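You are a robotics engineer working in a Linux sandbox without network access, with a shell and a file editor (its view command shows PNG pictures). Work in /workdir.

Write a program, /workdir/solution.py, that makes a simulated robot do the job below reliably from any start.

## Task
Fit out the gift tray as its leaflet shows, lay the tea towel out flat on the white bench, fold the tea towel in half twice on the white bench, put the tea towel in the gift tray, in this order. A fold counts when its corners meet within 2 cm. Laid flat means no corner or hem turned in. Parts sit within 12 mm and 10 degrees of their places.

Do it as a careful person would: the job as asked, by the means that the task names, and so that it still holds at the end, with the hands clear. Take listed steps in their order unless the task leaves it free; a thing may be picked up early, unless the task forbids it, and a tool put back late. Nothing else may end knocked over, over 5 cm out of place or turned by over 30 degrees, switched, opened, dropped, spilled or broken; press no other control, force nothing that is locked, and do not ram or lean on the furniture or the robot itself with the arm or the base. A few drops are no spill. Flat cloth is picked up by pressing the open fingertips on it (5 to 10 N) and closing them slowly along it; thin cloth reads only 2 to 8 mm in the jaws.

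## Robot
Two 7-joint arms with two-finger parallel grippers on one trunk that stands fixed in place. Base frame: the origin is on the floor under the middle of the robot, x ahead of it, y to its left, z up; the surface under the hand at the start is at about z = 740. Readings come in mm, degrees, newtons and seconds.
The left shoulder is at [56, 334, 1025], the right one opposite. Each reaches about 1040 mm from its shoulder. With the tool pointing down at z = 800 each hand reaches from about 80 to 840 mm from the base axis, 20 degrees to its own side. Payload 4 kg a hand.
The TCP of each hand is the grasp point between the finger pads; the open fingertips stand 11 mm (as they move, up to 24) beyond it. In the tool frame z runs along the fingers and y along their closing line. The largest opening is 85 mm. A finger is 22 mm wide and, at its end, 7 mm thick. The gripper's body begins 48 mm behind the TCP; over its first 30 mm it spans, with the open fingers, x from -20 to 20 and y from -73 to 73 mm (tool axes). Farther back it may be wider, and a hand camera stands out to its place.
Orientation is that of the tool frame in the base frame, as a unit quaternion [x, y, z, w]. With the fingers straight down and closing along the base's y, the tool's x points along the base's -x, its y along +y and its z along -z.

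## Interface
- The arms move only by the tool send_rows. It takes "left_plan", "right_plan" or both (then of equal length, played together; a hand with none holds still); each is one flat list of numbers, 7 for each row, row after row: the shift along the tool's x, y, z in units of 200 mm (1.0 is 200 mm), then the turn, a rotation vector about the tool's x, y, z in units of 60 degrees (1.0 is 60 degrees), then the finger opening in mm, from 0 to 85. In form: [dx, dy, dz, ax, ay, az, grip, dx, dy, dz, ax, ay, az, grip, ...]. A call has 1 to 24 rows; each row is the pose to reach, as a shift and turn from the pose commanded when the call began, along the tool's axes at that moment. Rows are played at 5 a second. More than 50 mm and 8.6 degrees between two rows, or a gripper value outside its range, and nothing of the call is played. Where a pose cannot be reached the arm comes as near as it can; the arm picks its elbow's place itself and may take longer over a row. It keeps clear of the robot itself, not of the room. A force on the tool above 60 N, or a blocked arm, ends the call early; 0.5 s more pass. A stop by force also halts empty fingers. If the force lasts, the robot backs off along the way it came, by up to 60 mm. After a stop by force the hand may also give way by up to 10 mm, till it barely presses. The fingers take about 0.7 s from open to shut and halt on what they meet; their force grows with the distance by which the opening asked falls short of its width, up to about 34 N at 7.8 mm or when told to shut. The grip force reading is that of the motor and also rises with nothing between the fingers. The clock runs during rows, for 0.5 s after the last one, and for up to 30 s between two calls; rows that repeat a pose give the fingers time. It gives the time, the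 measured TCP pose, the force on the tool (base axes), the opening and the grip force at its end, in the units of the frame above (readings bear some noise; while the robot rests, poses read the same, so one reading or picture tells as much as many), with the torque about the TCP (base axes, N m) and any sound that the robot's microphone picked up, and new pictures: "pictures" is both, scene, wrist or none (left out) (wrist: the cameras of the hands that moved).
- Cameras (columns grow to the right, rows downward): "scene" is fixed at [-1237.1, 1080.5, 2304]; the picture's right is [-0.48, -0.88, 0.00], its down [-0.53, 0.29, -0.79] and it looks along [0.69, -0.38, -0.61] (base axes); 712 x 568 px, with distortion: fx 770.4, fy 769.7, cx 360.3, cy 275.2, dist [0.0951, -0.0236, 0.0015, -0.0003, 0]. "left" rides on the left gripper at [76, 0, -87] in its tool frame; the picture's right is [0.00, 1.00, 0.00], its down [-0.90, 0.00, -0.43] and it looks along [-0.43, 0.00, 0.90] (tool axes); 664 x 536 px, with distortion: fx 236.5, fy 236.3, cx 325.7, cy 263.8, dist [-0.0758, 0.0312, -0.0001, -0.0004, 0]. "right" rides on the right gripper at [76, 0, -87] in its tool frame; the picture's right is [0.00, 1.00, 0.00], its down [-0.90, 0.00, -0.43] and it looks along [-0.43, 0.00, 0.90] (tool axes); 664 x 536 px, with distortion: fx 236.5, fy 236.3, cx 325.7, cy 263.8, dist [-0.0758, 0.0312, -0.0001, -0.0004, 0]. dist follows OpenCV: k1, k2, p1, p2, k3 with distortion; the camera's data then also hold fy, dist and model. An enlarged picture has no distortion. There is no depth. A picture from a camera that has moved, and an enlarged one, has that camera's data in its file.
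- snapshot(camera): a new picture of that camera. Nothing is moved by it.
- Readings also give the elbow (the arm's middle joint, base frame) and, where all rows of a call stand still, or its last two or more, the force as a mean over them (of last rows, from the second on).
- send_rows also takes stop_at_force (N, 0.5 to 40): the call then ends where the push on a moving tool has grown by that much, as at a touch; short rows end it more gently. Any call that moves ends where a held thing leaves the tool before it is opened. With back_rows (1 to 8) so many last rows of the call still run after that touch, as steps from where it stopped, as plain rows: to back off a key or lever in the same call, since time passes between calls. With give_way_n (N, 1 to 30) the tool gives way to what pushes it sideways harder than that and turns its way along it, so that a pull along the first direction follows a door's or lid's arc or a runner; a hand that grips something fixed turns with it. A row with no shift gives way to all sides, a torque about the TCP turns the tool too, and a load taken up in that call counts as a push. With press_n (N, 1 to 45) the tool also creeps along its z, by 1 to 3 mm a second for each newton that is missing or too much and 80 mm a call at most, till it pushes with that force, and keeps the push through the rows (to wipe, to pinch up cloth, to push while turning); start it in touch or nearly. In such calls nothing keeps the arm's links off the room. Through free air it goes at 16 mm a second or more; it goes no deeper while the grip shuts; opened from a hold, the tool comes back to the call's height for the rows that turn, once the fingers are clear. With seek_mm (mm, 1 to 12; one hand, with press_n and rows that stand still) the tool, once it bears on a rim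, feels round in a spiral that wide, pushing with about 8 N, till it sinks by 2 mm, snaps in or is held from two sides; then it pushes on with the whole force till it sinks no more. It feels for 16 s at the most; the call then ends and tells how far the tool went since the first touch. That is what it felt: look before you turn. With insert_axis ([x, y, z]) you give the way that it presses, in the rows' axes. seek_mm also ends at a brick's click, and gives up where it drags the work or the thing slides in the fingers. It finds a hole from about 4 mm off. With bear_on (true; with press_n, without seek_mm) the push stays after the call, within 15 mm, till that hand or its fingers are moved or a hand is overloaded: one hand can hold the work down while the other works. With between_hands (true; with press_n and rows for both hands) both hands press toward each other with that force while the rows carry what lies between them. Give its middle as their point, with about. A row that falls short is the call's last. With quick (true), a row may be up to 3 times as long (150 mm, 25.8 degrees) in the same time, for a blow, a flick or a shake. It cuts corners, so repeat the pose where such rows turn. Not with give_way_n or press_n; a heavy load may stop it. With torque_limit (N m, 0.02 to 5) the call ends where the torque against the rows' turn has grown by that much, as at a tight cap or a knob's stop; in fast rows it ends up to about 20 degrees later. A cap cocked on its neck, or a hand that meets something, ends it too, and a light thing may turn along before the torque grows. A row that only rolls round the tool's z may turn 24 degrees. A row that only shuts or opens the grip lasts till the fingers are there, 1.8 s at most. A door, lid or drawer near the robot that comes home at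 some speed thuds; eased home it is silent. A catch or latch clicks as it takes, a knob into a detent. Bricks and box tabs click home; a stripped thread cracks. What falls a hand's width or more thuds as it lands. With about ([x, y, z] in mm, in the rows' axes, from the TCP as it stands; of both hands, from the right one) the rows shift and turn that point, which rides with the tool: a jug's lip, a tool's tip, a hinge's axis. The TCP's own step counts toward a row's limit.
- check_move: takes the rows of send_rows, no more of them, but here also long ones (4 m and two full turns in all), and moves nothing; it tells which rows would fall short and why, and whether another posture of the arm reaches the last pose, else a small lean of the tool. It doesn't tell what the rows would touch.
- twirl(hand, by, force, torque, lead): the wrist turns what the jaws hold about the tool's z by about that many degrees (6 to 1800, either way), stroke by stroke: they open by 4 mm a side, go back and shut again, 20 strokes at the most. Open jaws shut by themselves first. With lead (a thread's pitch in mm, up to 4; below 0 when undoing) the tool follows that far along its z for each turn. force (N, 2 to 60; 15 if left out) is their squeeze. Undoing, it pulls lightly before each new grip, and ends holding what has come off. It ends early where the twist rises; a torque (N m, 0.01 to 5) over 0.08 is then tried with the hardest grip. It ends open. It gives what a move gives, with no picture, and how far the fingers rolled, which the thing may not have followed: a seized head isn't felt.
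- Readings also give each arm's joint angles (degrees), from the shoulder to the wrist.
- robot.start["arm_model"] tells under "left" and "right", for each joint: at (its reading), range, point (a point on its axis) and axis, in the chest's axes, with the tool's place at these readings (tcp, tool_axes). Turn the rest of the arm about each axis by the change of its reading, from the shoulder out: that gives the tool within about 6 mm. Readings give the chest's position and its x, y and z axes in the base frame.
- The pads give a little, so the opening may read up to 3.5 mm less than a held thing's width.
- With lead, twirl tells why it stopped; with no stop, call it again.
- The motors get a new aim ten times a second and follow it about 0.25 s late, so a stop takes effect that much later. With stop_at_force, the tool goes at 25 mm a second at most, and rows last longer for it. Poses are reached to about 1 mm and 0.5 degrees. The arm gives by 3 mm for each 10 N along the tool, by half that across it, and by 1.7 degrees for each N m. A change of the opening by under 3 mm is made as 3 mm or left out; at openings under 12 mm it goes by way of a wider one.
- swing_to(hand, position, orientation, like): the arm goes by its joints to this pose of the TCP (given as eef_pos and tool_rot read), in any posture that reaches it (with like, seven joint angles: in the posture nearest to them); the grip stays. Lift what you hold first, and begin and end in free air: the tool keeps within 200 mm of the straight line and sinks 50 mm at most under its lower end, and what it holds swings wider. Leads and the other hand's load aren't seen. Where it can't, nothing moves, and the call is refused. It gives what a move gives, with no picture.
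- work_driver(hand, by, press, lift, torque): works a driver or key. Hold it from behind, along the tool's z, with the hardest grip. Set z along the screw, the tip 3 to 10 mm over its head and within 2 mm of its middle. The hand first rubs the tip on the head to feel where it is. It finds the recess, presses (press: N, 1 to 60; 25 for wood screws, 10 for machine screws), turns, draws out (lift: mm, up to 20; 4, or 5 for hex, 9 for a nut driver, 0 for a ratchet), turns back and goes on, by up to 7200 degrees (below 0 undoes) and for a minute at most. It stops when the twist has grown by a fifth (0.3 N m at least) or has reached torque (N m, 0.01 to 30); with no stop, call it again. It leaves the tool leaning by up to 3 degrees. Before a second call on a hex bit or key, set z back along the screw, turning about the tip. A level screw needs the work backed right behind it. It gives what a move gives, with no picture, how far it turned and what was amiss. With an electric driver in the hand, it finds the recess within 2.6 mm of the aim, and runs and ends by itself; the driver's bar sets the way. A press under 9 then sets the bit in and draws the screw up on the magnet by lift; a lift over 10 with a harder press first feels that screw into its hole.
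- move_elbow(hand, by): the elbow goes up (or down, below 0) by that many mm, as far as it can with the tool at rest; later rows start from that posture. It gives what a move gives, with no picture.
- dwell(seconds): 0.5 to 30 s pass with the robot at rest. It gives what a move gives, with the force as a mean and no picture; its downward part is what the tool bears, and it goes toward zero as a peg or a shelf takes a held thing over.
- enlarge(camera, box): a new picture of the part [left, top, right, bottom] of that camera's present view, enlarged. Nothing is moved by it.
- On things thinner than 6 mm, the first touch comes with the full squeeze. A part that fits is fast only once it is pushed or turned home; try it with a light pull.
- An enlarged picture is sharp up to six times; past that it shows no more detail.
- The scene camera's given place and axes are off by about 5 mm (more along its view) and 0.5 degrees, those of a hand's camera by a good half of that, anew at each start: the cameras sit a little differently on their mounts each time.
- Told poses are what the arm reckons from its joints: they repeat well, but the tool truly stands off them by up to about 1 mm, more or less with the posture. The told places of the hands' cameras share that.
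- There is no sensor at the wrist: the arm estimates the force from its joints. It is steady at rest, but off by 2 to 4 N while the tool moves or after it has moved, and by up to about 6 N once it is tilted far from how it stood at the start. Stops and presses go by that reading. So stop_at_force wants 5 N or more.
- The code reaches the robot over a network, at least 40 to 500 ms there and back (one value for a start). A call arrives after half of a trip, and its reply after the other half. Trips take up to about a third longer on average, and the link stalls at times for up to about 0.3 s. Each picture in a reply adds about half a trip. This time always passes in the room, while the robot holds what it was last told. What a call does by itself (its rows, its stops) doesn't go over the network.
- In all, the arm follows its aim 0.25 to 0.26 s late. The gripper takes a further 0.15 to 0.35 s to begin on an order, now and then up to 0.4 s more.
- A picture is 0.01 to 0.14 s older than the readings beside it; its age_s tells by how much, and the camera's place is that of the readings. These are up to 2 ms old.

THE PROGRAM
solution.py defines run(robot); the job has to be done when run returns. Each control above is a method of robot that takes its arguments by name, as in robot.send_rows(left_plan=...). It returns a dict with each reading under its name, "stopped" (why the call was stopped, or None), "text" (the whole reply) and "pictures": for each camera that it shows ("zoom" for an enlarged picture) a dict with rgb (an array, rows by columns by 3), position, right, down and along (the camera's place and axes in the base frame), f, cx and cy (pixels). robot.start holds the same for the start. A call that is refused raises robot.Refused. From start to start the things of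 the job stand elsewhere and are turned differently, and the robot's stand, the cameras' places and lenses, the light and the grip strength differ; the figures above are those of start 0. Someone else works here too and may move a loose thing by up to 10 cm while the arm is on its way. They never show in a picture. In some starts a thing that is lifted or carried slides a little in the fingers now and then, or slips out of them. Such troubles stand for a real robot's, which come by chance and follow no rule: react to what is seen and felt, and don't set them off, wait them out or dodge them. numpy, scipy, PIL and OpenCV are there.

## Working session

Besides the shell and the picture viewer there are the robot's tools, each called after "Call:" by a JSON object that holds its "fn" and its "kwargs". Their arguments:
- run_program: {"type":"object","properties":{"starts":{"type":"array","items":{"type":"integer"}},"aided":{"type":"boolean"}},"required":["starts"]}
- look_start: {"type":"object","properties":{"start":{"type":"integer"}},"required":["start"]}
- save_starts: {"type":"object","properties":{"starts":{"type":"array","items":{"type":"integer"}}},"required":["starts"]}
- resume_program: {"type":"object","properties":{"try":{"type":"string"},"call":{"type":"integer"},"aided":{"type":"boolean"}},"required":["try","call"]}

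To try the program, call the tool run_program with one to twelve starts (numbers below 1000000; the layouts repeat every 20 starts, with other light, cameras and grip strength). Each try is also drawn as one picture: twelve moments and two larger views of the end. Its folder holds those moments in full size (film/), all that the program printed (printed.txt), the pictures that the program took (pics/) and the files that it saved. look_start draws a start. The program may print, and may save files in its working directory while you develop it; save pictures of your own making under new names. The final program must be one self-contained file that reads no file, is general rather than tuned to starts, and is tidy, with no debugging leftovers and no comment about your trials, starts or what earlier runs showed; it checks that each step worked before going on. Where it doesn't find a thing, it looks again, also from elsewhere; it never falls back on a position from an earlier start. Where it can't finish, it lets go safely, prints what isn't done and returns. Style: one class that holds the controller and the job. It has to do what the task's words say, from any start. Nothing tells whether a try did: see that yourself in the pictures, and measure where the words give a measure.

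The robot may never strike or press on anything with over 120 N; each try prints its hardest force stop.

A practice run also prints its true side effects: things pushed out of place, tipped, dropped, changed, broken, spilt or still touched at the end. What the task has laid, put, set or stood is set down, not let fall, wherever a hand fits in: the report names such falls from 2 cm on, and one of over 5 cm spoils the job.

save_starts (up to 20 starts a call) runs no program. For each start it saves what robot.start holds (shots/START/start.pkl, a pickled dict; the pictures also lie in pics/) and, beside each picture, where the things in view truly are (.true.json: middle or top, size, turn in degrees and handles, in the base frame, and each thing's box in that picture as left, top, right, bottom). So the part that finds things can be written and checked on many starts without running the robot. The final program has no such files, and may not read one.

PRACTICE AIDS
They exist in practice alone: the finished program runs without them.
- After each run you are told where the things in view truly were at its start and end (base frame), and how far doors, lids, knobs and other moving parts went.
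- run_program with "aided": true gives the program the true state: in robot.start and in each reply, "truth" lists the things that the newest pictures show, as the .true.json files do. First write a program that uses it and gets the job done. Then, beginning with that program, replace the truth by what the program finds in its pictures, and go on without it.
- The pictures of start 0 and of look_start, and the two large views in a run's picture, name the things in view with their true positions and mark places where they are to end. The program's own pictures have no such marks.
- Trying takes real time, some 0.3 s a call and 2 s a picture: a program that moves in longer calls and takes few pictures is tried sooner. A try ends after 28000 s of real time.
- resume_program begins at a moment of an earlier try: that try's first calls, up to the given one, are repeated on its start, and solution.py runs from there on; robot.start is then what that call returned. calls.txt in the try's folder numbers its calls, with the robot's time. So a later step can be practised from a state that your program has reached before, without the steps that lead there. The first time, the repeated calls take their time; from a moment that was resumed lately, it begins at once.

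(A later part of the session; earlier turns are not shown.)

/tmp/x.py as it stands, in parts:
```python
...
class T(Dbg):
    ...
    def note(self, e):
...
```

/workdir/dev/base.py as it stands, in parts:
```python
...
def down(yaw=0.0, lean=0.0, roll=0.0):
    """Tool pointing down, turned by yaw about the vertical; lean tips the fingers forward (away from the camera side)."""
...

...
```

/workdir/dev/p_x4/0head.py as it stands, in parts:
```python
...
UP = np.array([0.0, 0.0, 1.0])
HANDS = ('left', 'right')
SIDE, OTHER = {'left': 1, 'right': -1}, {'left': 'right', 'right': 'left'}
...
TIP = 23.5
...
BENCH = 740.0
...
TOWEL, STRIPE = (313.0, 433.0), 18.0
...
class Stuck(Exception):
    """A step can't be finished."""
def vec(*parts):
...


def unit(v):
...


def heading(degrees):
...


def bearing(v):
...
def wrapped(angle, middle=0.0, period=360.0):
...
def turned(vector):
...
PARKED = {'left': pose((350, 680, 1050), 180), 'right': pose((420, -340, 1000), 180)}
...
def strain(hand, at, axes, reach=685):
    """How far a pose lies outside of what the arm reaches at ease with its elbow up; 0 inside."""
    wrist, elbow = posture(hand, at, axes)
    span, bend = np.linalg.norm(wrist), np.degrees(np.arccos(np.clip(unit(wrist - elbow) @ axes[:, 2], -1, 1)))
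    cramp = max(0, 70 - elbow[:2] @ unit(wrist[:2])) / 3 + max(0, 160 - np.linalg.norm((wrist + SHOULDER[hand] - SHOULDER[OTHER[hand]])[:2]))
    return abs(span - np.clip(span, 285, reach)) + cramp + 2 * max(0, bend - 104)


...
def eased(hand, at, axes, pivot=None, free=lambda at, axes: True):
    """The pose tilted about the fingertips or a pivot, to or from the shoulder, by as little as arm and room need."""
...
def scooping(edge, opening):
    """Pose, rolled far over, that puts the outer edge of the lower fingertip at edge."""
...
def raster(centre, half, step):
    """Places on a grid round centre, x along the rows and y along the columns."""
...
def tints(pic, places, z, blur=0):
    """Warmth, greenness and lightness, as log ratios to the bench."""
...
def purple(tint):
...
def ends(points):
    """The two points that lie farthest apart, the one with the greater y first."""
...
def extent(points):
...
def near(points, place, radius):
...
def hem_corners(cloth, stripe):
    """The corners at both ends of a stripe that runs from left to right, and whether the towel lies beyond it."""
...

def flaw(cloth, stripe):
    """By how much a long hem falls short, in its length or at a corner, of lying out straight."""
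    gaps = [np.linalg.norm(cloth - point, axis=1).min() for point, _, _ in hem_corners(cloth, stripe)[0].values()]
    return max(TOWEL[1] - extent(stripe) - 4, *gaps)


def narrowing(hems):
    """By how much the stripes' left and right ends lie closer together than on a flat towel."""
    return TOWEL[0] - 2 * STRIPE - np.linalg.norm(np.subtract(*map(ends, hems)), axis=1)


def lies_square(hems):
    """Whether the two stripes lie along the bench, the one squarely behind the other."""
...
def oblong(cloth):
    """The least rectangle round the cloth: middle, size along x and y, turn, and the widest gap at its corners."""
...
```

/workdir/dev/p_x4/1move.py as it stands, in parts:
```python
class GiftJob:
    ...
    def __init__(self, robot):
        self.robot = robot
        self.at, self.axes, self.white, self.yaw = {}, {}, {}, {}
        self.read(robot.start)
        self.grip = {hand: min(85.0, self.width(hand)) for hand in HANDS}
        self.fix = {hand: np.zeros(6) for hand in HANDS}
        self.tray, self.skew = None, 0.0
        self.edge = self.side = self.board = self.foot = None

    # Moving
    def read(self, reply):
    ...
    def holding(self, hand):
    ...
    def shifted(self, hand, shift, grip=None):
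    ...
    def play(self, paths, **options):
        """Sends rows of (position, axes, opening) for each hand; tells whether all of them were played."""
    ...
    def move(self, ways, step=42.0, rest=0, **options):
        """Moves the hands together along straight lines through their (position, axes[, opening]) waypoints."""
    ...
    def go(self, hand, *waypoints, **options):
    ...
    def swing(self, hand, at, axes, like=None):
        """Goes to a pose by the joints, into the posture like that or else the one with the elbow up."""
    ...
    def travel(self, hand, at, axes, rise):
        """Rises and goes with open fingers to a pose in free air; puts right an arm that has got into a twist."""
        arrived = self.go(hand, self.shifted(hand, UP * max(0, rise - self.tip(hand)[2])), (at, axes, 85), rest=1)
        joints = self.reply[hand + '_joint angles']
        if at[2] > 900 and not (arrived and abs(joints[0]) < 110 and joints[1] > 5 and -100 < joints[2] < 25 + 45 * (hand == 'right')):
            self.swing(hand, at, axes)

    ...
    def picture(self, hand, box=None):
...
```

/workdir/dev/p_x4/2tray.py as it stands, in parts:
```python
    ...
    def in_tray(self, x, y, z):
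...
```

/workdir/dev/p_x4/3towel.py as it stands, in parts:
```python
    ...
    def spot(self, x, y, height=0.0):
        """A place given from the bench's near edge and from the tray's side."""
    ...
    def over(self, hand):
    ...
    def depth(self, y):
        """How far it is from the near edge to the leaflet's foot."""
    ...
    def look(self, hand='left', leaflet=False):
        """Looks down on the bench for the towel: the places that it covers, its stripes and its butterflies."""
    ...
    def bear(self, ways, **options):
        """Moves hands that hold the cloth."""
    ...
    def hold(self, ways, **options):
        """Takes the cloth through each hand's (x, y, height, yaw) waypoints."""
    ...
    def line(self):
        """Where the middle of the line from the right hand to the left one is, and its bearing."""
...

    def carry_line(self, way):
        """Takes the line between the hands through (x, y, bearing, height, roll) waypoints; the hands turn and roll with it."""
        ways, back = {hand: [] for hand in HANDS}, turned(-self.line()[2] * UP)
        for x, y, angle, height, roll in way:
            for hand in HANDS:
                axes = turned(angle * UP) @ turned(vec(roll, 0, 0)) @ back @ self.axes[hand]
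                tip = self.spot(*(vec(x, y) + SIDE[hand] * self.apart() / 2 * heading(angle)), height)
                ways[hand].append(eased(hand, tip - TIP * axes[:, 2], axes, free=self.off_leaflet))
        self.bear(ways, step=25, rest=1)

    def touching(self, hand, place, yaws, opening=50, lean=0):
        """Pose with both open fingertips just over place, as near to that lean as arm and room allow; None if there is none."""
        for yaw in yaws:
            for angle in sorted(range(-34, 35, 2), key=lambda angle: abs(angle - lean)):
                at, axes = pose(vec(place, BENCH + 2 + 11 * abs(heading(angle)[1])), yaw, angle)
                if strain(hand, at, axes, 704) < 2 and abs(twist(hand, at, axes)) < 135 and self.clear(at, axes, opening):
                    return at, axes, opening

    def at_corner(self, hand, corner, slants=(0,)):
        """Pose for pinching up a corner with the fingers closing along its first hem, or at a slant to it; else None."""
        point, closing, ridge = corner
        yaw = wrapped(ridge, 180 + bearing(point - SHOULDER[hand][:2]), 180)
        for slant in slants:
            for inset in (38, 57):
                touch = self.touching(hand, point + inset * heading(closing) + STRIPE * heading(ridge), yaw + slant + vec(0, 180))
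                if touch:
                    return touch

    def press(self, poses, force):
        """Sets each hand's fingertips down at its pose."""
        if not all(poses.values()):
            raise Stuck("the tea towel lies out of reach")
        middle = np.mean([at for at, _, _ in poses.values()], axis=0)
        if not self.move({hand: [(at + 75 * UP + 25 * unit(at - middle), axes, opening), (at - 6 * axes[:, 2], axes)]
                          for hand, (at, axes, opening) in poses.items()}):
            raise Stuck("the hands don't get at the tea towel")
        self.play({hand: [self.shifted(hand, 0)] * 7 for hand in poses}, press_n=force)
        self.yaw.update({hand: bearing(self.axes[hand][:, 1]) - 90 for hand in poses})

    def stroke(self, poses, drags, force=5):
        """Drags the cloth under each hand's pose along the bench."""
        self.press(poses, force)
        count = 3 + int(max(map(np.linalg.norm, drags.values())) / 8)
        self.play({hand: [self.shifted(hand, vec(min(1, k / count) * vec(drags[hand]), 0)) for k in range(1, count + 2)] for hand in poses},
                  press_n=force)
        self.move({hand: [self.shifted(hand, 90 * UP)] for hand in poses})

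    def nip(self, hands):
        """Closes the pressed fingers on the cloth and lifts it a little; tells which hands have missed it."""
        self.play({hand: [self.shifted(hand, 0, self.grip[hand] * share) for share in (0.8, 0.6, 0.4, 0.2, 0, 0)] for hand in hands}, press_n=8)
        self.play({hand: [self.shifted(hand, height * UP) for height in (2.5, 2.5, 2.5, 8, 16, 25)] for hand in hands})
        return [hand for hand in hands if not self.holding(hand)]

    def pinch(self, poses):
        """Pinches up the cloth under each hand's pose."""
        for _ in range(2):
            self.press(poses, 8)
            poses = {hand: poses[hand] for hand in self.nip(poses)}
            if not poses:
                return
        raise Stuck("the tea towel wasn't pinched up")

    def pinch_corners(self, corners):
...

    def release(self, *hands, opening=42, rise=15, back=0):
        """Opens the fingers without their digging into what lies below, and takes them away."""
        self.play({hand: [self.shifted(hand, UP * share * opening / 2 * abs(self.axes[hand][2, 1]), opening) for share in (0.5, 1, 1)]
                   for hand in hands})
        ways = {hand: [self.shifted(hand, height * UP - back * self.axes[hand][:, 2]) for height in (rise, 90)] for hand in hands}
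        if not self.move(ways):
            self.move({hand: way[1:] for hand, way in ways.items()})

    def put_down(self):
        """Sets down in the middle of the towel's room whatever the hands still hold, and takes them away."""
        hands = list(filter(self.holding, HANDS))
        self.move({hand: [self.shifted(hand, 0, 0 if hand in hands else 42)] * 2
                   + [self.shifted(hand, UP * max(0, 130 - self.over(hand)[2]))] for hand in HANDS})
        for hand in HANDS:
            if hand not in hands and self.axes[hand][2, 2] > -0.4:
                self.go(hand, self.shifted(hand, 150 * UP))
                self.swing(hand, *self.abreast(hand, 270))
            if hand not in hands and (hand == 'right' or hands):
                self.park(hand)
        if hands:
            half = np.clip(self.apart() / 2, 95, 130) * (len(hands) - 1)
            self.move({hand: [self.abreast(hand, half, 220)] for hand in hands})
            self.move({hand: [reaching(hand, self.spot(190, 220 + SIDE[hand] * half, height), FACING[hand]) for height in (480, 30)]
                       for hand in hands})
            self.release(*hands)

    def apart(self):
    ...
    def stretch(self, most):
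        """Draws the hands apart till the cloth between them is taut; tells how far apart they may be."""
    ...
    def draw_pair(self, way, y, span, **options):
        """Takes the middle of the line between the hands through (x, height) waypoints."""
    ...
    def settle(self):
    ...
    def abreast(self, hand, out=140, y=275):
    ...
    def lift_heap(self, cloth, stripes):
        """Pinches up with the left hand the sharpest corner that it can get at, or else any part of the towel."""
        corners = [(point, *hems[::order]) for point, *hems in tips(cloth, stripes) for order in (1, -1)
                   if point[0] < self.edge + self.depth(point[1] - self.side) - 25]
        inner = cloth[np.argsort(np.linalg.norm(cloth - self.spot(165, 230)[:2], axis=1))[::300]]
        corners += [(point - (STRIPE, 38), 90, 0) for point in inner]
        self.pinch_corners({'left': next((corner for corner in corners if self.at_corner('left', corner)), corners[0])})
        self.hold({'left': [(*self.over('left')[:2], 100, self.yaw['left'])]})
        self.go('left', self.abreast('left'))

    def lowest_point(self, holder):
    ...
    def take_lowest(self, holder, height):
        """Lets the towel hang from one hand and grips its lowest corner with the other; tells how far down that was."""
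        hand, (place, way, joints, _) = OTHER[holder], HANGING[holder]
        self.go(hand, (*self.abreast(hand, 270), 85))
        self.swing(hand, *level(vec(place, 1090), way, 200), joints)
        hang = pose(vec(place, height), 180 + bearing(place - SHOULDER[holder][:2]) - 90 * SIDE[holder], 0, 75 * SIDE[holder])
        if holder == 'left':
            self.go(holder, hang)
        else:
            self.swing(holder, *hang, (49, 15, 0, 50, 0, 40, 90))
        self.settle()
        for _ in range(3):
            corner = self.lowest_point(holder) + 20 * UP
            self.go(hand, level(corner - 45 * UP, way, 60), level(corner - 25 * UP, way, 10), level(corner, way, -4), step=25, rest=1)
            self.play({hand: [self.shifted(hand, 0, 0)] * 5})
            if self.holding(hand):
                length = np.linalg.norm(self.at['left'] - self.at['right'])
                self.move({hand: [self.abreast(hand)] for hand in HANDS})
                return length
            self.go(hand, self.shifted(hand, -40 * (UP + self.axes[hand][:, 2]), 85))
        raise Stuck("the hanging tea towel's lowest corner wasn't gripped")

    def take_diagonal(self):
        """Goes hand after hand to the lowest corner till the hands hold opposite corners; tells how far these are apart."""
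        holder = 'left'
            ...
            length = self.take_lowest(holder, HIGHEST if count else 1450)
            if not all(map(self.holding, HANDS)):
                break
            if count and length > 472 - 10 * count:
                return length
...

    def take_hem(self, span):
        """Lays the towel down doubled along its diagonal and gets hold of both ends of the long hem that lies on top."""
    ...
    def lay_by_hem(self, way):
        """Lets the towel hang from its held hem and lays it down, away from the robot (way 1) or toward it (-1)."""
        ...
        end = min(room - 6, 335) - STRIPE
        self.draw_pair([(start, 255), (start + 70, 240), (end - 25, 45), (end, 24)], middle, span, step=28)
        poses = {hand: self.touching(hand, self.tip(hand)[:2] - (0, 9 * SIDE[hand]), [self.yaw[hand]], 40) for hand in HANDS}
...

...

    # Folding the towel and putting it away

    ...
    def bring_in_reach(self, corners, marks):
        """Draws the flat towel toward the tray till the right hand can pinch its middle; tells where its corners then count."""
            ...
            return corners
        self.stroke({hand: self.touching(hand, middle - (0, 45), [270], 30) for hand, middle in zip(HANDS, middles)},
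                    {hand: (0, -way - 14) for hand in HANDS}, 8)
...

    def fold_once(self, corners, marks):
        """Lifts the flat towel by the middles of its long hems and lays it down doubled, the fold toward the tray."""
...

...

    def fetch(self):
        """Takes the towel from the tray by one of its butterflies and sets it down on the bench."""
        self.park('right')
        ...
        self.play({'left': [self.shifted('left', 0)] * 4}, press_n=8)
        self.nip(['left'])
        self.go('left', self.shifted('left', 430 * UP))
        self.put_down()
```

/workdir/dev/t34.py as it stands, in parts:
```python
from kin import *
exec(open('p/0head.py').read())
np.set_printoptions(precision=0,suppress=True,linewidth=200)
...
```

```bash
cd /workdir; for s in 60 61 62; do echo == $s; sed -n '/^END/,$p' runs/052_start$s/log.txt | cut -c1-190 | head -90; done
```

```text
== 60
END bench t202 233 52 488.0
#98 t204 lookl [253,211] a-8 []  m4 | 0.27 [[145,321,1],[77,192,1],[313,197,1],[221,369,1]] [145,195,89,236,208,228]
#102   pinch l [209,328] y125 l0 z1 w3.6>3.6
#112 t243  low l z1449 err [-21,-12,12] [-14,-49,-449]
#115   grab L425 w2.0
#124 t277  low r z1525 err [4,-1,1] [-92,10,-480]
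#127   grab L470 w1.2
      stretch 460 -> 493
#139 t308 lookr [240,519] a-4 ['425/3']  m8 | 0.56 [[285,372,5],[50,15,1],[239,154,1],[65,534,71]] [427,423,281,234,222,523]
#143   pinch r [57,56] y323 l0 z-0 w10.0>10.0
#149   pinch l [246,346] y146 l0 z-1 w3.2>3.2
      LAY -1
      stretch 334 -> 335
#160 t366 lookl [254,424] a0 ['429/0', '370/58'] n[42,63] m10 | 0.82 [[40,447,3],[48,54,15],[246,24,1],[259,461,1]] [393,437,219,200,470,458]
#164   pinch l [242,411] y179 l0 z-1 w2.8>2.8 r [230,72] y176 l0 z-1 w3.2>3.2
      LAY 1
      stretch 334 -> 335
#176 t409 lookl [311,429] a-0 ['408/20', '429/3'] n[8,-1] m15 | 0.99 [[26,474,1],[25,37,3],[336,43,1],[327,438,1]] [437,395,303,311,530,502]
      STROKE smooth l[319,440]+[7,15] r[319,56]+[0,-14]
#183 t425 lookl [311,431] a-0 ['417/11', '430/4'] n[2,-1] m15 | 1.0 [[28,479,1],[24,43,3],[340,44,1],[333,446,1]] [436,402,306,316,535,507]
      STROKE smooth l[325,448]+[2,9] r[322,56]+[0,-9]
#190 t441 lookl [311,430] a-0 ['417/11', '430/4'] n[1,-1] m15 | 0.98 [[30,481,1],[25,45,4],[341,45,1],[335,448,1]] [436,403,306,316,535,508]
#194   pinch l [50,433] y180 l2 z-1 w4.4>4.0 r [44,92] y179 l1 z-1 w2.8>2.8
      LAY -1
      stretch 334 -> 335
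#204 t483 lookl [306,426] a0 ['426/14', '412/16'] n[4,4] m15 | 0.98 [[-3,466,1],[1,43,1],[313,43,1],[286,458,1]] [423,415,289,312,528,503]
#208   pinch l [292,427] y184 l0 z-1 w3.2>3.2 r [293,88] y180 l0 z-1 w2.8>2.8
      LAY 1
      stretch 334 -> 335
#220 t527 lookl [312,429] a0 ['408/20', '427/2'] n[4,5] m15 | 0.99 [[24,472,1],[25,37,1],[336,44,1],[314,432,6]] [435,388,292,311,529,489]
      STROKE smooth l[318,441]+[3,14] r[319,57]+[5,-14]
#227 t543 lookl [312,431] a0 ['415/13', '426/4'] n[-1,0] m15 | 1.0 [[24,473,1],[26,42,1],[342,44,1],[316,440,4]] [431,396,293,316,534,492]
      STROKE smooth l[322,447]+[0,10] r[325,55]+[0,-10]
#234 t560 lookl [312,430] a1 ['415/13', '423/5'] n[-2,1] m15 | 0.99 [[24,474,1],[28,43,1],[344,46,1],[315,442,4]] [431,397,292,316,534,491]
#238   pinch l [42,427] y179 l4 z-0 w3.6>3.6 r [46,88] y187 l0 z-1 w2.8>2.8
      LAY -1
      stretch 334 -> 335
#248 t602 lookl [310,428] a0 ['418/10', '412/16'] n[4,4] m15 | 0.97 [[4,469,1],[-6,50,1],[306,35,1],[295,438,1]] [419,403,292,312,528,491]
      STROKE smooth l[25,453]+[-3,12] r[14,65]+[-3,-12]
#255 t620 lookl [309,428] a-1 ['420/10', '426/8'] n[2,2] m15 | 0.98 [[2,476,1],[-8,45,1],[306,35,1],[295,438,1]] [431,403,295,314,535,496]
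FLAT t620 foot [-22.  455.8] 0.98 middle err [[-8,9],[21,-1]]
#259   pinch l [292,247] y178 l0 z-1 w2.4>2.4 r [17,260] y178 l0 z-1 w2.4>2.4
      [div [429 -13 765] y-91 t0]
      [pink [506  18 765] y89 t0]
      [blue [413  19 765] y-92 t0]
      [tray [428 -84 755] y-91 t0]
      [div [430 -21 765] y-93 t0]
      [pink [508   6 765] y89 t0]
      [blue [414  12 765] y-93 t0]
      [yellow [339  16 765] y88 t0]
      [tray [427 -92 755] y-93 t0]
#266 t655 lookl [331,224] a1 ['225/203', '213/215']  m8 | 0.54 [[2,313,1],[27,315,1],[344,297,1],[300,312,1]] [25,46,298,317,342,273]
FOLD1 juts [6,0] true lower-upper [44,-15] [25,2]
      STROKE true_up l[175,148]+[0,-11]
#272 t668 lookl [330,222] a2 ['224/204', '207/221']  m8 | 0.53 [[3,304,1],[26,311,1],[342,297,1],[297,309,1]] [24,46,294,316,339,271]
TRUED juts [8,2] true lower-upper [45,-12] [23,7]
#276   pinch l [173,302] y271 l17 z2 w2.8>2.8 r [179,103] y271 l0 z-0 w2.8>2.8
WEDGE 0.076 False
#285 t703 lookl [287,228] a0 ['228/200', '211/217']  m6 | 0.45 [[26,293,1],[46,300,1],[330,273,1],[269,300,1]] [21,66,243,285,304,223]
RETRY true [61,-27] [20,7]
#289   pinch l [180,301] y270 l18 z2 w3.2>3.2 r [180,101] y270 l0 z-0 w2.8>2.8
WEDGE 0.034 True
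#299 t742 lookl [234,234] a23 ['231/197']  m5 | 0.31 [[273,303,1],[148,339,4],[129,230,1],[298,223,14]] [130,169,84,110,161,189]
#299 t742 !! far from folded
#302 t747 lookl [234,235] a23 ['232/196']  m5 | 0.31 [[273,303,1],[148,339,4],[129,230,1],[298,223,14]] [130,169,84,110,161,189]
#306   pinch l [241,276] y105 l0 z1 w4.4>4.0
#322 t796  low l z1330 err [-76,-53,-51] [55,-6,-238]
#325   grab L237 w4.0
#343 t840  low r z1371 err [10,3,1] [-51,-18,-339]
#346   grab L325 w1.6
#355 t874  low l z1524 err [-2,-11,-4] [-7,-54,-478]
#358   grab L471 w1.6
      stretch 461 -> 494
#371 t909 lookr [249,495] a0 ['376/52']  m8 | 0.53 [[269,211,1],[59,547,70],[222,372,2],[26,59,1]] [402,369,286,248,167,493]
#375   pinch r [233,233] y215 l6 z-0 w2.4>2.4
      LAY -1
      stretch 332 -> 341
#386 t949 lookl [255,422] a3 ['428/9', '333/95'] n[76,59] m10 | 0.79 [[51,39,4],[2,445,1],[213,470,1],[251,43,18]] [408,429,200,212,460,473]
#390   pinch l [204,425] y191 l0 z-1 w2.8>2.4 r [249,74] y183 l0 z-1 w0.4>0.0
#394   pinch r [245,76] y184 l0 z-1 w2.4>2.4
      LAY 1
      stretch 344 -> 353
#407 t1003 lookl [307,429] a1 ['396/32', '426/2'] n[2,3] m15 | 0.98 [[33,39,1],[23,472,5],[336,478,1],[331,72,13]] [433,406,300,313,533,504]
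#411   pinch l [44,430] y179 l4 z1 w0.0>0.0 r [51,78] y182 l0 z0 w4.4>2.4
#415   pinch l [45,428] y180 l3 z-1 w4.0>3.6
      LAY -1
      stretch 343 -> 352
#426 t1059 lookl [292,423] a0 ['418/13', '304/124'] n[-11,8] m15 | 0.97 [[-12,37,1],[-21,452,9],[289,461,1],[284,57,20]] [415,404,297,310,519,499]
#430   pinch l [274,414] y183 l0 z-1 w2.8>2.8 r [281,80] y174 l0 z-1 w2.0>2.0
      LAY 1
== 61
END bench t250 180 7 484.0
#113 t253 lookl [207,204] a-9 []  m4 | 0.26 [[250,309,1],[175,186,1],[396,194,24],[311,340,1]] [144,170,68,222,187,205]
#117   pinch l [307,301] y96 l0 z0 w7.5>6.9
#130 t302  low l z1429 err [-3,-4,2] [1,-10,-398]
#133   grab L383 w2.1
#142 t333  low r z1525 err [1,1,1] [25,-39,-492]
#145   grab L480 w1.5
      stretch 470 -> 495
#156 t365 lookr [179,525] a-3 ['240/188', '148/280']  m4 | 0.36 [[186,362,7],[117,48,1],[205,165,7],[62,547,53]] [321,410,227,146,197,504]
#160   pinch r [112,35] y201 l16 z1 w2.1>1.5
      LAY -1
      stretch 395 -> 420
#174 t416 lookl [250,442] a0 ['423/5']  m7 | 0.56 [[210,388,6],[-7,34,13],[271,152,4],[12,499,1]] [415,433,227,302,243,465]
#178   pinch l [47,445] y226 l14 z2 w2.4>2.4 r [232,181] y207 l0 z-1 w2.7>2.7
      LAY 1
      stretch 316 -> 317
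#190 t462 lookl [310,431] a1 ['418/10', '432/6'] n[1,1] m15 | 0.99 [[22,478,1],[43,47,14],[346,61,1],[333,479,1]] [431,418,311,303,528,520]
      STROKE smooth l[315,466]+[1,9] r[322,72]+[1,-9]
#197 t479 lookl [310,432] a1 ['426/2', '432/6'] n[-1,1] m15 | 0.99 [[22,477,1],[43,47,14],[347,56,1],[335,485,1]] [430,429,313,304,531,526]
      STROKE smooth l[46,467]+[0,2] r[51,58]+[-1,-2]
#204 t496 lookl [312,434] a0 ['427/1', '433/4'] n[1,-1] m15 | 1.0 [[21,478,1],[36,43,11],[347,56,1],[335,485,1]] [435,429,314,311,533,533]
FLAT t496 foot [ 21.  344.1] 1.0 middle err [[-20,-1],[16,2]]
#208   pinch l [321,270] y182 l0 z-1 w2.7>2.7 r [46,261] y181 l0 z-1 w2.4>2.4
   #214 short right [290. -68. 955.] for [ 420. -340. 1024.] [ -34.   46. -100.  126.   44.   46.  -88.]
#217 t542 lookl [313,217] a-1 ['214/214', '217/211']  m8 | 0.52 [[16,317,2],[18,317,1],[333,308,1],[332,314,2]] [2,6,316,315,317,314]
FOLD1 juts [-5,-10] true lower-upper [1,-6] [2,0]
      STROKE true_up l[172,149]+[0,-14]
#223 t556 lookl [313,216] a-1 ['214/214', '214/214']  m8 | 0.52 [[17,306,2],[18,306,1],[329,298,1],[328,303,2]] [1,5,311,311,312,310]
TRUED juts [0,-3] true lower-upper [1,-5] [1,0]
      STROKE true_up l[170,138]+[0,-11]
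#229 t570 lookl [314,216] a-1 ['213/215', '214/214']  m8 | 0.51 [[16,296,2],[18,296,1],[329,289,1],[327,294,2]] [2,5,311,311,313,309]
TRUED juts [0,-2] true lower-upper [2,-5] [2,0]
      STROKE true_up l[170,129]+[0,-11]
#235 t584 lookl [314,216] a0 ['214/214', '214/214']  m8 | 0.5 [[15,286,2],[17,286,1],[329,280,1],[327,285,2]] [2,5,312,312,314,310]
TRUED juts [-2,-3] true lower-upper [2,-5] [2,0]
#239   pinch l [170,273] y270 l17 z2 w5.1>4.8 r [168,79] y270 l0 z-1 w3.6>3.6
WEDGE 0.004 True
#248 t621 lookl [220,167] a-2 ['221/207']  m3 | 0.27 [[311,286,5],[305,292,2],[303,290,1],[307,282,1]] [9,8,6,3,9,10]
FOLD2 t621 [9, 8, 6, 3, 9, 10] halves [-4,8] [-6,6] sides [4,4] [2,2] size [220,167]
   #257 short right [ 360. -286.  975.] for [ 420. -340. 1024.] [ 34.   5.  28. 116.  -3.  61.  -4.]
STOWED t653 [136, 107, 28, 9, 131, 112] halves [-93,6] [-122,23] sides [21,-18] [-8,-1] [[109,49,1],[-13,72,58],[-5,73,62],[88,67,8]] 806.0
#268   pinch l [189,-163] y270 l0 z2 w3.3>3.3
   #269 short left [ 370. -155. 1162.] for [ 370. -156. 1222.] [ 58.  44.   2.  18.  -1. 117. -57.]
#276 t690 lookl [156,187] a27 []  m3 | 0.15 [[210,229,1],[201,233,4],[217,147,1],[195,162,1]] [10,26,68,87,82,71]
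#280   pinch l [108,238] y206 l8 z1 w3.6>3.6
#302 t745  low l z1210 err [15,16,1] [-56,-6,-190]
   #305 short left [ 473.  398. 1303.] for [ 474.  414. 1303.] [ -1.   9.  14.  51.  -4. 105.  74.]
   #305 short right [ 466.  135. 1296.] for [ 471.  125. 1299.] [ 26.  29. -58.  41.  38.  86.  27.]
#305   grab L176 w2.1
   #306 short left [ 472.  382. 1305.] for [ 473.  398. 1303.] [ -0.   8.  13.  51.  -6. 106.  74.]
   #307 short left [ 476.  572. 1299.] for [ 474.  542. 1302.] [-20.  16.  20.  42.  -9. 104.  95.]
#323 t790  low r z1488 err [5,10,8] [-75,49,-467]
#326   grab L454 w2.1
#338 t829  low l z1497 err [5,1,6] [-30,-79,-480]
#341   grab L466 w2.4
      stretch 453 -> 494
#355 t870 lookr [235,496] a-4 ['123/305', '405/23']  m6 | 0.54 [[33,35,1],[243,381,17],[59,553,62],[268,193,1]] [405,420,283,255,522,190]
#359   pinch r [51,54] y282 l0 z-0 w3.3>2.7
#365   pinch l [215,361] y147 l0 z-1 w2.7>2.7
      LAY -1
      stretch 339 -> 348
#376 t933 lookl [231,423] a0 ['424/16', '247/181']  m9 | 0.72 [[31,58,15],[29,463,24],[204,484,1],[209,66,1]] [405,418,178,177,460,436]
#380   pinch l [208,430] y198 l0 z-1 w10.5>9.9 r [224,104] y174 l0 z-0 w3.9>3.9
      LAY 1
      stretch 321 -> 322
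#392 t977 lookl [305,428] a-1 ['402/26', '427/3'] n[11,8] m15 | 0.94 [[35,37,12],[37,469,1],[340,456,1],[304,49,1]] [432,408,269,303,518,497]
#396   pinch l [48,427] y168 l17 z2 w2.4>2.4 r [46,76] y181 l0 z-1 w2.7>2.4
      LAY -1
      stretch 345 -> 346
#406 t1020 lookl [290,404] a0 ['183/245', '388/40']  m14 | 0.83 [[9,43,11],[2,427,1],[218,404,1],[262,49,1]] [384,357,253,217,417,458]
#410   pinch l [18,399] y201 l21 z3 w3.9>3.9
#426 t1072  low l z1470 err [-7,-2,0] [-47,-6,-442]
#429   grab L428 w2.1
#438 t1103  low r z1524 err [6,-4,0] [-14,-59,-470]
#441   grab L458 w1.2
#450 t1140  low l z1525 err [7,-1,2] [9,25,-512]
#453   grab L498 w2.4
      stretch 487 -> 496
#463 t1175 lookr [230,495] a-4 ['419/11']  m6 | 0.52 [[274,160,1],[97,535,37],[232,350,19],[42,32,1]] [416,370,264,229,195,507]
#467   pinch r [242,187] y206 l0 z-1 w2.7>2.7
      LAY -1
      stretch 380 -> 389
#479 t1224 lookl [247,428] a-1 ['415/16', '414/14'] n[69,66] m10 | 0.78 [[46,38,2],[56,438,13],[263,427,5],[221,3,1]] [400,426,178,207,445,465]
#483   pinch l [37,403] y175 l20 z2 w6.3>3.6 r [16,72] y194 l0 z-0 w3.9>3.6
      LAY -1
      stretch 326 -> 327
#493 t1265 lookl [250,402] a0 ['343/85', '352/76'] n[64,75] m10 | 0.7 [[53,72,9],[38,457,11],[172,422,1],[202,45,1]] [385,378,151,138,369,443]
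#497   pinch l [15,418] y172 l24 z4 w3.9>3.6
#513 t1313  low l z1472 err [10,4,4] [37,-48,-443]
#516   grab L432 w2.1
== 62sed: can't read runs/052_start62/log.txt: No such file or directory
```

```bash
cd /workdir/dev; cat > ed1.py <<'EOF'
import re
def sub(f, a, b):
    s = open(f).read(); assert s.count(a) == 1, (f, a[:60], s.count(a)); open(f, 'w').write(s.replace(a, b))
def between(f, a, b, new):
    s = open(f).read(); i = s.index(a); j = s.index(b, i) if b else len(s); open(f, 'w').write(s[:i] + new + s[j:])
H, M, R, W = 'p/0head.py', 'p/1move.py', 'p/2tray.py', 'p/3towel.py'
EOF
cat > /tmp/e.py <<'EOF'
from ed1 import *
sub(H, "max(0, 160 - np.linalg.norm(", "max(0, 175 - np.linalg.norm(")
between(H, "def flaw(", "def narrowing", '''def corner_gap(cloth, stripe):
    """How far the cloth falls short of a corner of that long hem."""
    return max(np.linalg.norm(cloth - point, axis=1).min() for point, _, _ in hem_corners(cloth, stripe)[0].values())


def flaw(cloth, stripe):
    """By how much a long hem falls short, in its length or at a corner, of lying out straight."""
    return max(TOWEL[1] - extent(stripe) - 4, corner_gap(cloth, stripe))


''')
s = open(H).read() + '''

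def quarter(cloth, stripe):
    """Of the twice folded towel, by the top layer's stripe: how far lower layers jut out past the top one's long hem
    and past its short hem, and how wide and long the top one is."""
    end = max(ends(stripe), key=lambda point: point[0])
    middle = near(stripe, end, 30).mean(0)
    way = bearing(near(stripe, end, 20).mean(0) - near(stripe, end, 90).mean(0))
    along, across = (cloth - end) @ heading(way), (cloth - middle) @ heading(way + 90)
    band, column = across[(along > -45) & (along < -8)], along[(across > -30) & (across < 8)]
    return vec(np.percentile(band, 99.5) - STRIPE, np.percentile(column, 99.7), STRIPE - np.percentile(band, 0.5), -np.percentile(column, 0.3))
'''
open(H, 'w').write(s)
sub(M, "        self.edge = self.side = self.board = self.foot = None\n", "        self.edge = self.side = self.board = self.foot = self.span = self.stance = None\n")
sub(M, '''        arrived = self.go(hand, self.shifted(hand, UP * max(0, rise - self.tip(hand)[2])), (at, axes, 85), rest=1)
''', '''        way = [self.shifted(hand, UP * max(0, rise - self.tip(hand)[2]))]
        if self.reply[hand + '_joint angles'][5] < 0 and self.axes[hand][2, 2] < -0.7:
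            self.go(hand, way.pop(), (PARKED[hand][0], self.axes[hand], 85))
            self.swing(hand, *PARKED[hand])
        arrived = self.go(hand, *way, (at, axes, 85), rest=1)
''')
between(W, "    def carry_line(", "    def touching(", '''    def take_line(self, roll=0):
        """Notes how far apart the hands are and how they stand to the line between them, but for that roll."""
        self.span = self.apart()
        self.stance = {hand: turned(vec(-roll, 0, 0)) @ turned(-self.line()[2] * UP) @ self.axes[hand] for hand in HANDS}

    def line_ways(self, way):
        """Each hand's poses that take the line through (x, y, bearing, height, roll) waypoints; the hands turn and roll with it."""
        ways = {hand: [] for hand in HANDS}
        for x, y, angle, height, roll in way:
            for hand in HANDS:
                axes = turned(angle * UP) @ turned(vec(roll, 0, 0)) @ self.stance[hand]
                tip = self.spot(*(vec(x, y) + SIDE[hand] * self.span / 2 * heading(angle)), height)
                ways[hand].append(eased(hand, tip - TIP * axes[:, 2], axes, free=self.off_leaflet))
        return ways

    def carry_line(self, way):
        self.bear(self.line_ways(way), step=25, rest=1)

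''')
sub(W, "def at_corner(self, hand, corner, slants=(0,)):", "def at_corner(self, hand, corner, slants=(0,), insets=(38, 57)):")
sub(W, "for inset in (38, 57):", "for inset in insets:")
between(W, "        middle = np.mean([at for at, _, _ in poses.values()], axis=0)", "            raise Stuck(\"the hands don't get", '''        middle = np.mean([at for at, _, _ in poses.values()], axis=0)
        aside = {hand: 25 * unit(at - middle) * (np.linalg.norm(at - middle) < 115) for hand, (at, _, _) in poses.items()}
        if not self.move({hand: [(at + 75 * UP + aside[hand], axes, opening), (at - 6 * axes[:, 2], axes)]
                          for hand, (at, axes, opening) in poses.items()}):
''')
sub(W, "def nip(self, hands):", "def nip(self, hands, force=8):")
sub(W, "for hand in hands}, press_n=8)", "for hand in hands}, press_n=force)")
sub(W, "def pinch(self, poses):", "def pinch(self, poses, force=8):")
sub(W, '''            self.press(poses, 8)
            poses = {hand: poses[hand] for hand in self.nip(poses)}''', '''            self.press(poses, force)
            poses = {hand: poses[hand] for hand in self.nip(poses, force)}''')
between(W, "    def release(", "    def put_down(", '''    def open_fingers(self, hands, opening):
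        """Opens the fingers without their digging into what lies below."""
        self.play({hand: [self.shifted(hand, UP * share * opening / 2 * abs(self.axes[hand][2, 1]), opening) for share in (0.5, 1, 1)]
                   for hand in hands})

    def release(self, *hands):
        self.open_fingers(hands, 42)
        ways = {hand: [self.shifted(hand, height * UP) for height in (15, 90)] for hand in hands}
        if not self.move(ways):
            self.move({hand: way[1:] for hand, way in ways.items()})

''')
sub(W, "self.move({hand: [self.abreast(hand)] for hand in HANDS})\n", "self.move({hand: [self.abreast(hand, np.clip(length / 2 - 5, 90, 140))] for hand in HANDS})\n")
sub(W, '''            if not all(map(self.holding, HANDS)):
                break
            if count and length > 472 - 10 * count:''', '''            if not self.holding(OTHER[holder]):
                break
            if count and length > 472 - 10 * count and self.holding(holder):''')
between(W, "        self.draw_pair([(start, 255), (start + 70, 240)", "    # Folding the towel", '''        self.draw_pair([(start, 255), (start + 70, 240), (end - 35, 60)], middle, span, step=28)
        self.set_down({hand: vec(end, middle + SIDE[hand] * span / 2) for hand in HANDS}, way)

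    def set_down(self, places, way):
        """Sets the held hem down backward and inward, so that its corners trail out, and drags it on to the places."""
        self.hold({hand: [(*(place - (14 * way, 0)), 45, self.yaw[hand])] for hand, place in places.items()}, step=28)
        poses = {hand: self.touching(hand, self.spot(*place)[:2] - (0, 9 * SIDE[hand]), [self.yaw[hand]], 40) for hand, place in places.items()}
        if all(poses.values()) and self.move({hand: [(at - 3 * axes[:, 2] - (28 * way, 17 * SIDE[hand], 0), axes)]
                                              for hand, (at, axes, _) in poses.items()}, step=12):
            self.play({hand: [self.shifted(hand, share * vec(28 * way, 43 * SIDE[hand], 0), opening) for share, opening in zip(
                (0, 0, 0, 0.15, 0.32, 0.5, 0.68, 0.85, 1, 1), (0, 0, 14, 28, 42, 42, 42, 42, 42, 42))] for hand in HANDS}, press_n=4)
        self.release(*HANDS)

    def mend(self, cloth, hem, narrow):
        """Lifts a long hem beside its corners, so that these drop out from under it, and sets it down again."""
        corners, beyond = hem_corners(cloth, hem)
        way = -1 if beyond else 1
        self.pinch({hand: self.at_corner(hand, corner, insets=(50, 68)) for hand, corner in corners.items()})
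        places = {hand: self.over(hand)[:2] + (way * lack, 0) for hand, lack in zip(HANDS, np.clip(narrow, 0, 12))}
        self.hold({hand: [(*(place - (32 * way, 0)), 70, self.yaw[hand])] for hand, place in places.items()}, step=20, rest=2)
        self.set_down(places, way)

    def smooth(self, cloth, hem, narrow):
        """Strokes the corners of a long hem outward, to draw out the pleats that the fingers have left."""
        poses, drags = {}, {}
        for (hand, (point, along, across)), lack in zip(hem_corners(cloth, hem)[0].items(), np.clip(narrow, 0, 12)):
            poses[hand] = next(filter(None, (self.touching(hand, point + inset * heading(along) + STRIPE * heading(across),
                                                           [wrapped(across, 180, 180)], 0) for inset in (12, 24, 36))), None)
            drags[hand] = -(TOWEL[1] + 3 - extent(hem)) / 2 * heading(along) - lack * heading(across)
        self.stroke(poses, drags)

    def unfurl(self):
        """Gets the towel that hangs from the left hand by a long hem, and lays it down."""
        self.go('left', self.abreast('left'))
        self.take_hem(self.take_diagonal())
        self.lay_by_hem(-1)

    def spread(self):
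        """Lays the towel out flat; gives its stripes, the far one first, and its butterflies."""
        lays, touches, squared = 0, [], 0
        for count in range(40):
            cloth, stripes, marks = self.look(leaflet=count < 2)
            hems = sorted((stripe for stripe in stripes[:2] if extent(stripe) > 280), key=lambda stripe: -stripe[:, 0].mean())
            flaws = [flaw(cloth, hem) for hem in hems]
            laid = len(hems) == 2 and lies_square(hems)
            if laid and max(*flaws, narrowing(hems).max() - 4) < np.interp(squared, (0, 3, 8, 14), (5, 8, 8.5, 12)):
                return hems, marks
            squared += laid
            try:
                if laid and min(flaws) < 12 and max(flaws) < 45 and narrowing(hems).max() < 22 and len(touches) < 4 and touches.count(self.mend) < 3:
                    hem = hems[np.argmax(flaws)]
                    turned_in = corner_gap(cloth, hem) > 7 or max(flaws) > 26 or max(flaws) > 8 and self.smooth in touches[-1:]
                    touches.append(self.mend if turned_in else self.smooth)
                    touches[-1](cloth, hem, narrowing(hems))
                    continue
                touches = []
                for k in np.argsort(np.maximum(flaws, 8), kind='stable')[:2 * (lays < 5)]:
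                    corners, beyond = hem_corners(cloth, hems[k])
                    if flaws[k] < 30 and all(self.at_corner(hand, corners[hand]) for hand in HANDS):
                        lays += 1
                        self.pinch_corners(corners)
                        self.lay_by_hem(-1 if beyond else 1)
                        break
                else:
                    lays = 0
                    self.lift_heap(cloth, stripes)
                    self.unfurl()
            except Stuck as trouble:
                self.note(trouble)
                self.put_down()
        raise Stuck("the tea towel isn't laid flat")

''')
sub(W, "        self.hold({'left': [(*self.over('left')[:2], 100, self.yaw['left'])]})\n        self.go('left', self.abreast('left'))\n", "        self.hold({'left': [(*self.over('left')[:2], 100, self.yaw['left'])]})\n")
sub(W, "self.touching(hand, middle - (0, 45), [270], 30)", "self.touching(hand, (max(middle[0], self.edge + 75), middle[1] - 45), [270], 30)")
between(W, "    def fold_once(", "    def fetch(", '''    def lay_folded(self, x, hang, end):
        """Lets the towel hang by that much from the held line, and trails it onto the bench with the fold at y = end."""
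        self.carry_line([(x, 330, 0, hang + 35, 60), (x, 410, 0, hang + 18, 70)])
        self.settle()
        self.carry_line([(x, 295, 0, hang - 22, 65), (x, end + 40, 0, 25, 50), (x, end, 0, 9, 50)])
        self.open_fingers(HANDS, 31)
        self.move(self.line_ways([(x, end - 22, 0, 40, 48), (x, end - 22, 0, 140, 0)]))

    def fold_once(self, corners, marks):
        """Lifts the flat towel by the middles of its long hems and lays it down doubled, the fold toward the tray."""
        corners = self.bring_in_reach(corners, marks)
        yaw = bearing((corners[:, 0] - corners[:, 1]).sum(0)) + 90
        self.pinch({hand: self.touching(hand, middle + (0, 3.5), [yaw]) for hand, middle in zip(HANDS, corners.mean(1))})
        self.take_line()
        self.carry_line([(*self.line(), 60, 15)])
        self.span = max(self.span, self.stretch(self.span + 10))
        self.lay_folded(min(172, self.depth(100) - 166, self.depth(370) - 166), 194, 125)

    def drawn_in(self, hem, turn):
        """By how much the left hand's pinch has shortened the doubled towel's outline along its short hems."""
        places = hem + raster((0, -28), (185, 12), 1) @ (heading(turn), heading(turn + 90))
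        stripes = purple(tints(self.picture('left'), places, BENCH + 3, 0.8))
        rows = np.flatnonzero(stripes.mean(1) > 0.3)
        return TOWEL[0] - 2 * STRIPE + 6 - np.ptp(rows) if len(rows) else 0

    def pinch_doubled(self, cloth, manners):
        """Pinches up the doubled towel at the ends of its middle line, till the lower layer comes along at the hems too."""
        middle, _, turn, _ = oblong(cloth)
        middle, out = middle - 2.5 * heading(turn), heading(turn + 90)
        along = (cloth[np.abs((cloth - middle) @ heading(turn)) < 25] - middle) @ out
        hem, fold = middle + np.percentile(along, 99.7) * out, middle + np.percentile(along, 0.3) * out
        poses = {'right': self.touching('right', fold + 10 * out, [270 + turn])}
        for inset, lean, opening, force in manners:
            touch = self.touching('left', hem - inset * out, [270 + turn], opening, lean)
            self.pinch(dict(poses, left=touch), force)
            if self.drawn_in(hem, turn) > 22:
                return self.take_line()
            self.go('left', (touch[0] - 3 * touch[1][:, 2], touch[1]))
            self.play({'left': [self.shifted('left', 0, share * opening) for share in (0, 0, 0, 0.25, 0.5, 0.75, 1, 1, 1)]}, press_n=4)
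            poses = {}
        raise Stuck("the doubled tea towel's lower layer doesn't come along")

    def fold_again(self):
        """Turns the doubled towel, held by its middle line, and lays it down with the new fold toward the tray."""
        start, x = self.line(), np.clip(self.depth(200) - 190, 135, 200)
        self.carry_line([(*(start + share * ((x, 110, 0) - start)), 190, 0) for share in np.linspace(0, 1, 7)])
        self.lay_folded(x, 134, 150)

    def scoop(self, cloth, depth):
        """Slides a finger of each hand that far under the folded towel's last fold and lifts it."""
        middle, size, turn, _ = oblong(cloth)
        folds = {hand: middle + SIDE[hand] * 88 * heading(turn) - size[1] / 2 * heading(turn + 90) for hand in HANDS}

        def steps(*rows):
            return {hand: [scooping(vec(folds[hand] + (SIDE[hand] * x, y), BENCH + z), opening) for x, y, z, opening in rows] for hand in HANDS}
        self.move(steps((25, -12, 120, 46), (0, -12, 50, 46)), rest=1)
        self.move(steps((0, -12, 1, 46)), step=15, rest=1)
        self.move(steps((0, depth, 0.5, 46)), step=10, rest=1)
        self.play(steps(*[(0, depth, 1, opening) for opening in (36, 26, 16, 0, 0)]))
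        self.take_line(50)
        self.carry_line([(*(self.line() + (0, 45, 0)), 75, 40)])

    def stow(self):
        """Draws the scooped towel over the boxes into the tray's wide bay."""
        self.carry_line([(*self.line(), 230, 25)] + [
            (*(self.in_tray(0, y, 0) - self.spot(0, 0))[:2], self.skew, height, roll)
            for y, height, roll in ((215, 230, 15), (185, 158, 15), (95, 160, 15), (20, 118, 10), (-45, 55, 3), (-88, 17, 0))])
        # The trailing fingers brush the upright fold over as they leave.
        self.play({hand: [self.shifted(hand, vec(-y * heading(self.skew + 90), z), 20)
                          for y, z in ((0, 0), (0, 0), (8, 1), (16, 3), (20, 8), (26, 20), (32, 35), (32, 70), (32, 110))] for hand in HANDS})

''')
sub(W, '''        self.nip(['left'])
        self.go('left', self.shifted('left', 430 * UP))
        self.put_down()''', '''        if self.nip(['left']):
            raise Stuck("the tea towel wasn't pinched up")
        self.go('left', self.shifted('left', 330 * UP))
        self.unfurl()''')
sub(W, "and sets it down on the bench.", "and lays it on the bench.")
EOF
cp /tmp/e.py e_x5.py; python3 e_x5.py && echo ok; nproc
```

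```text
ok
2
```

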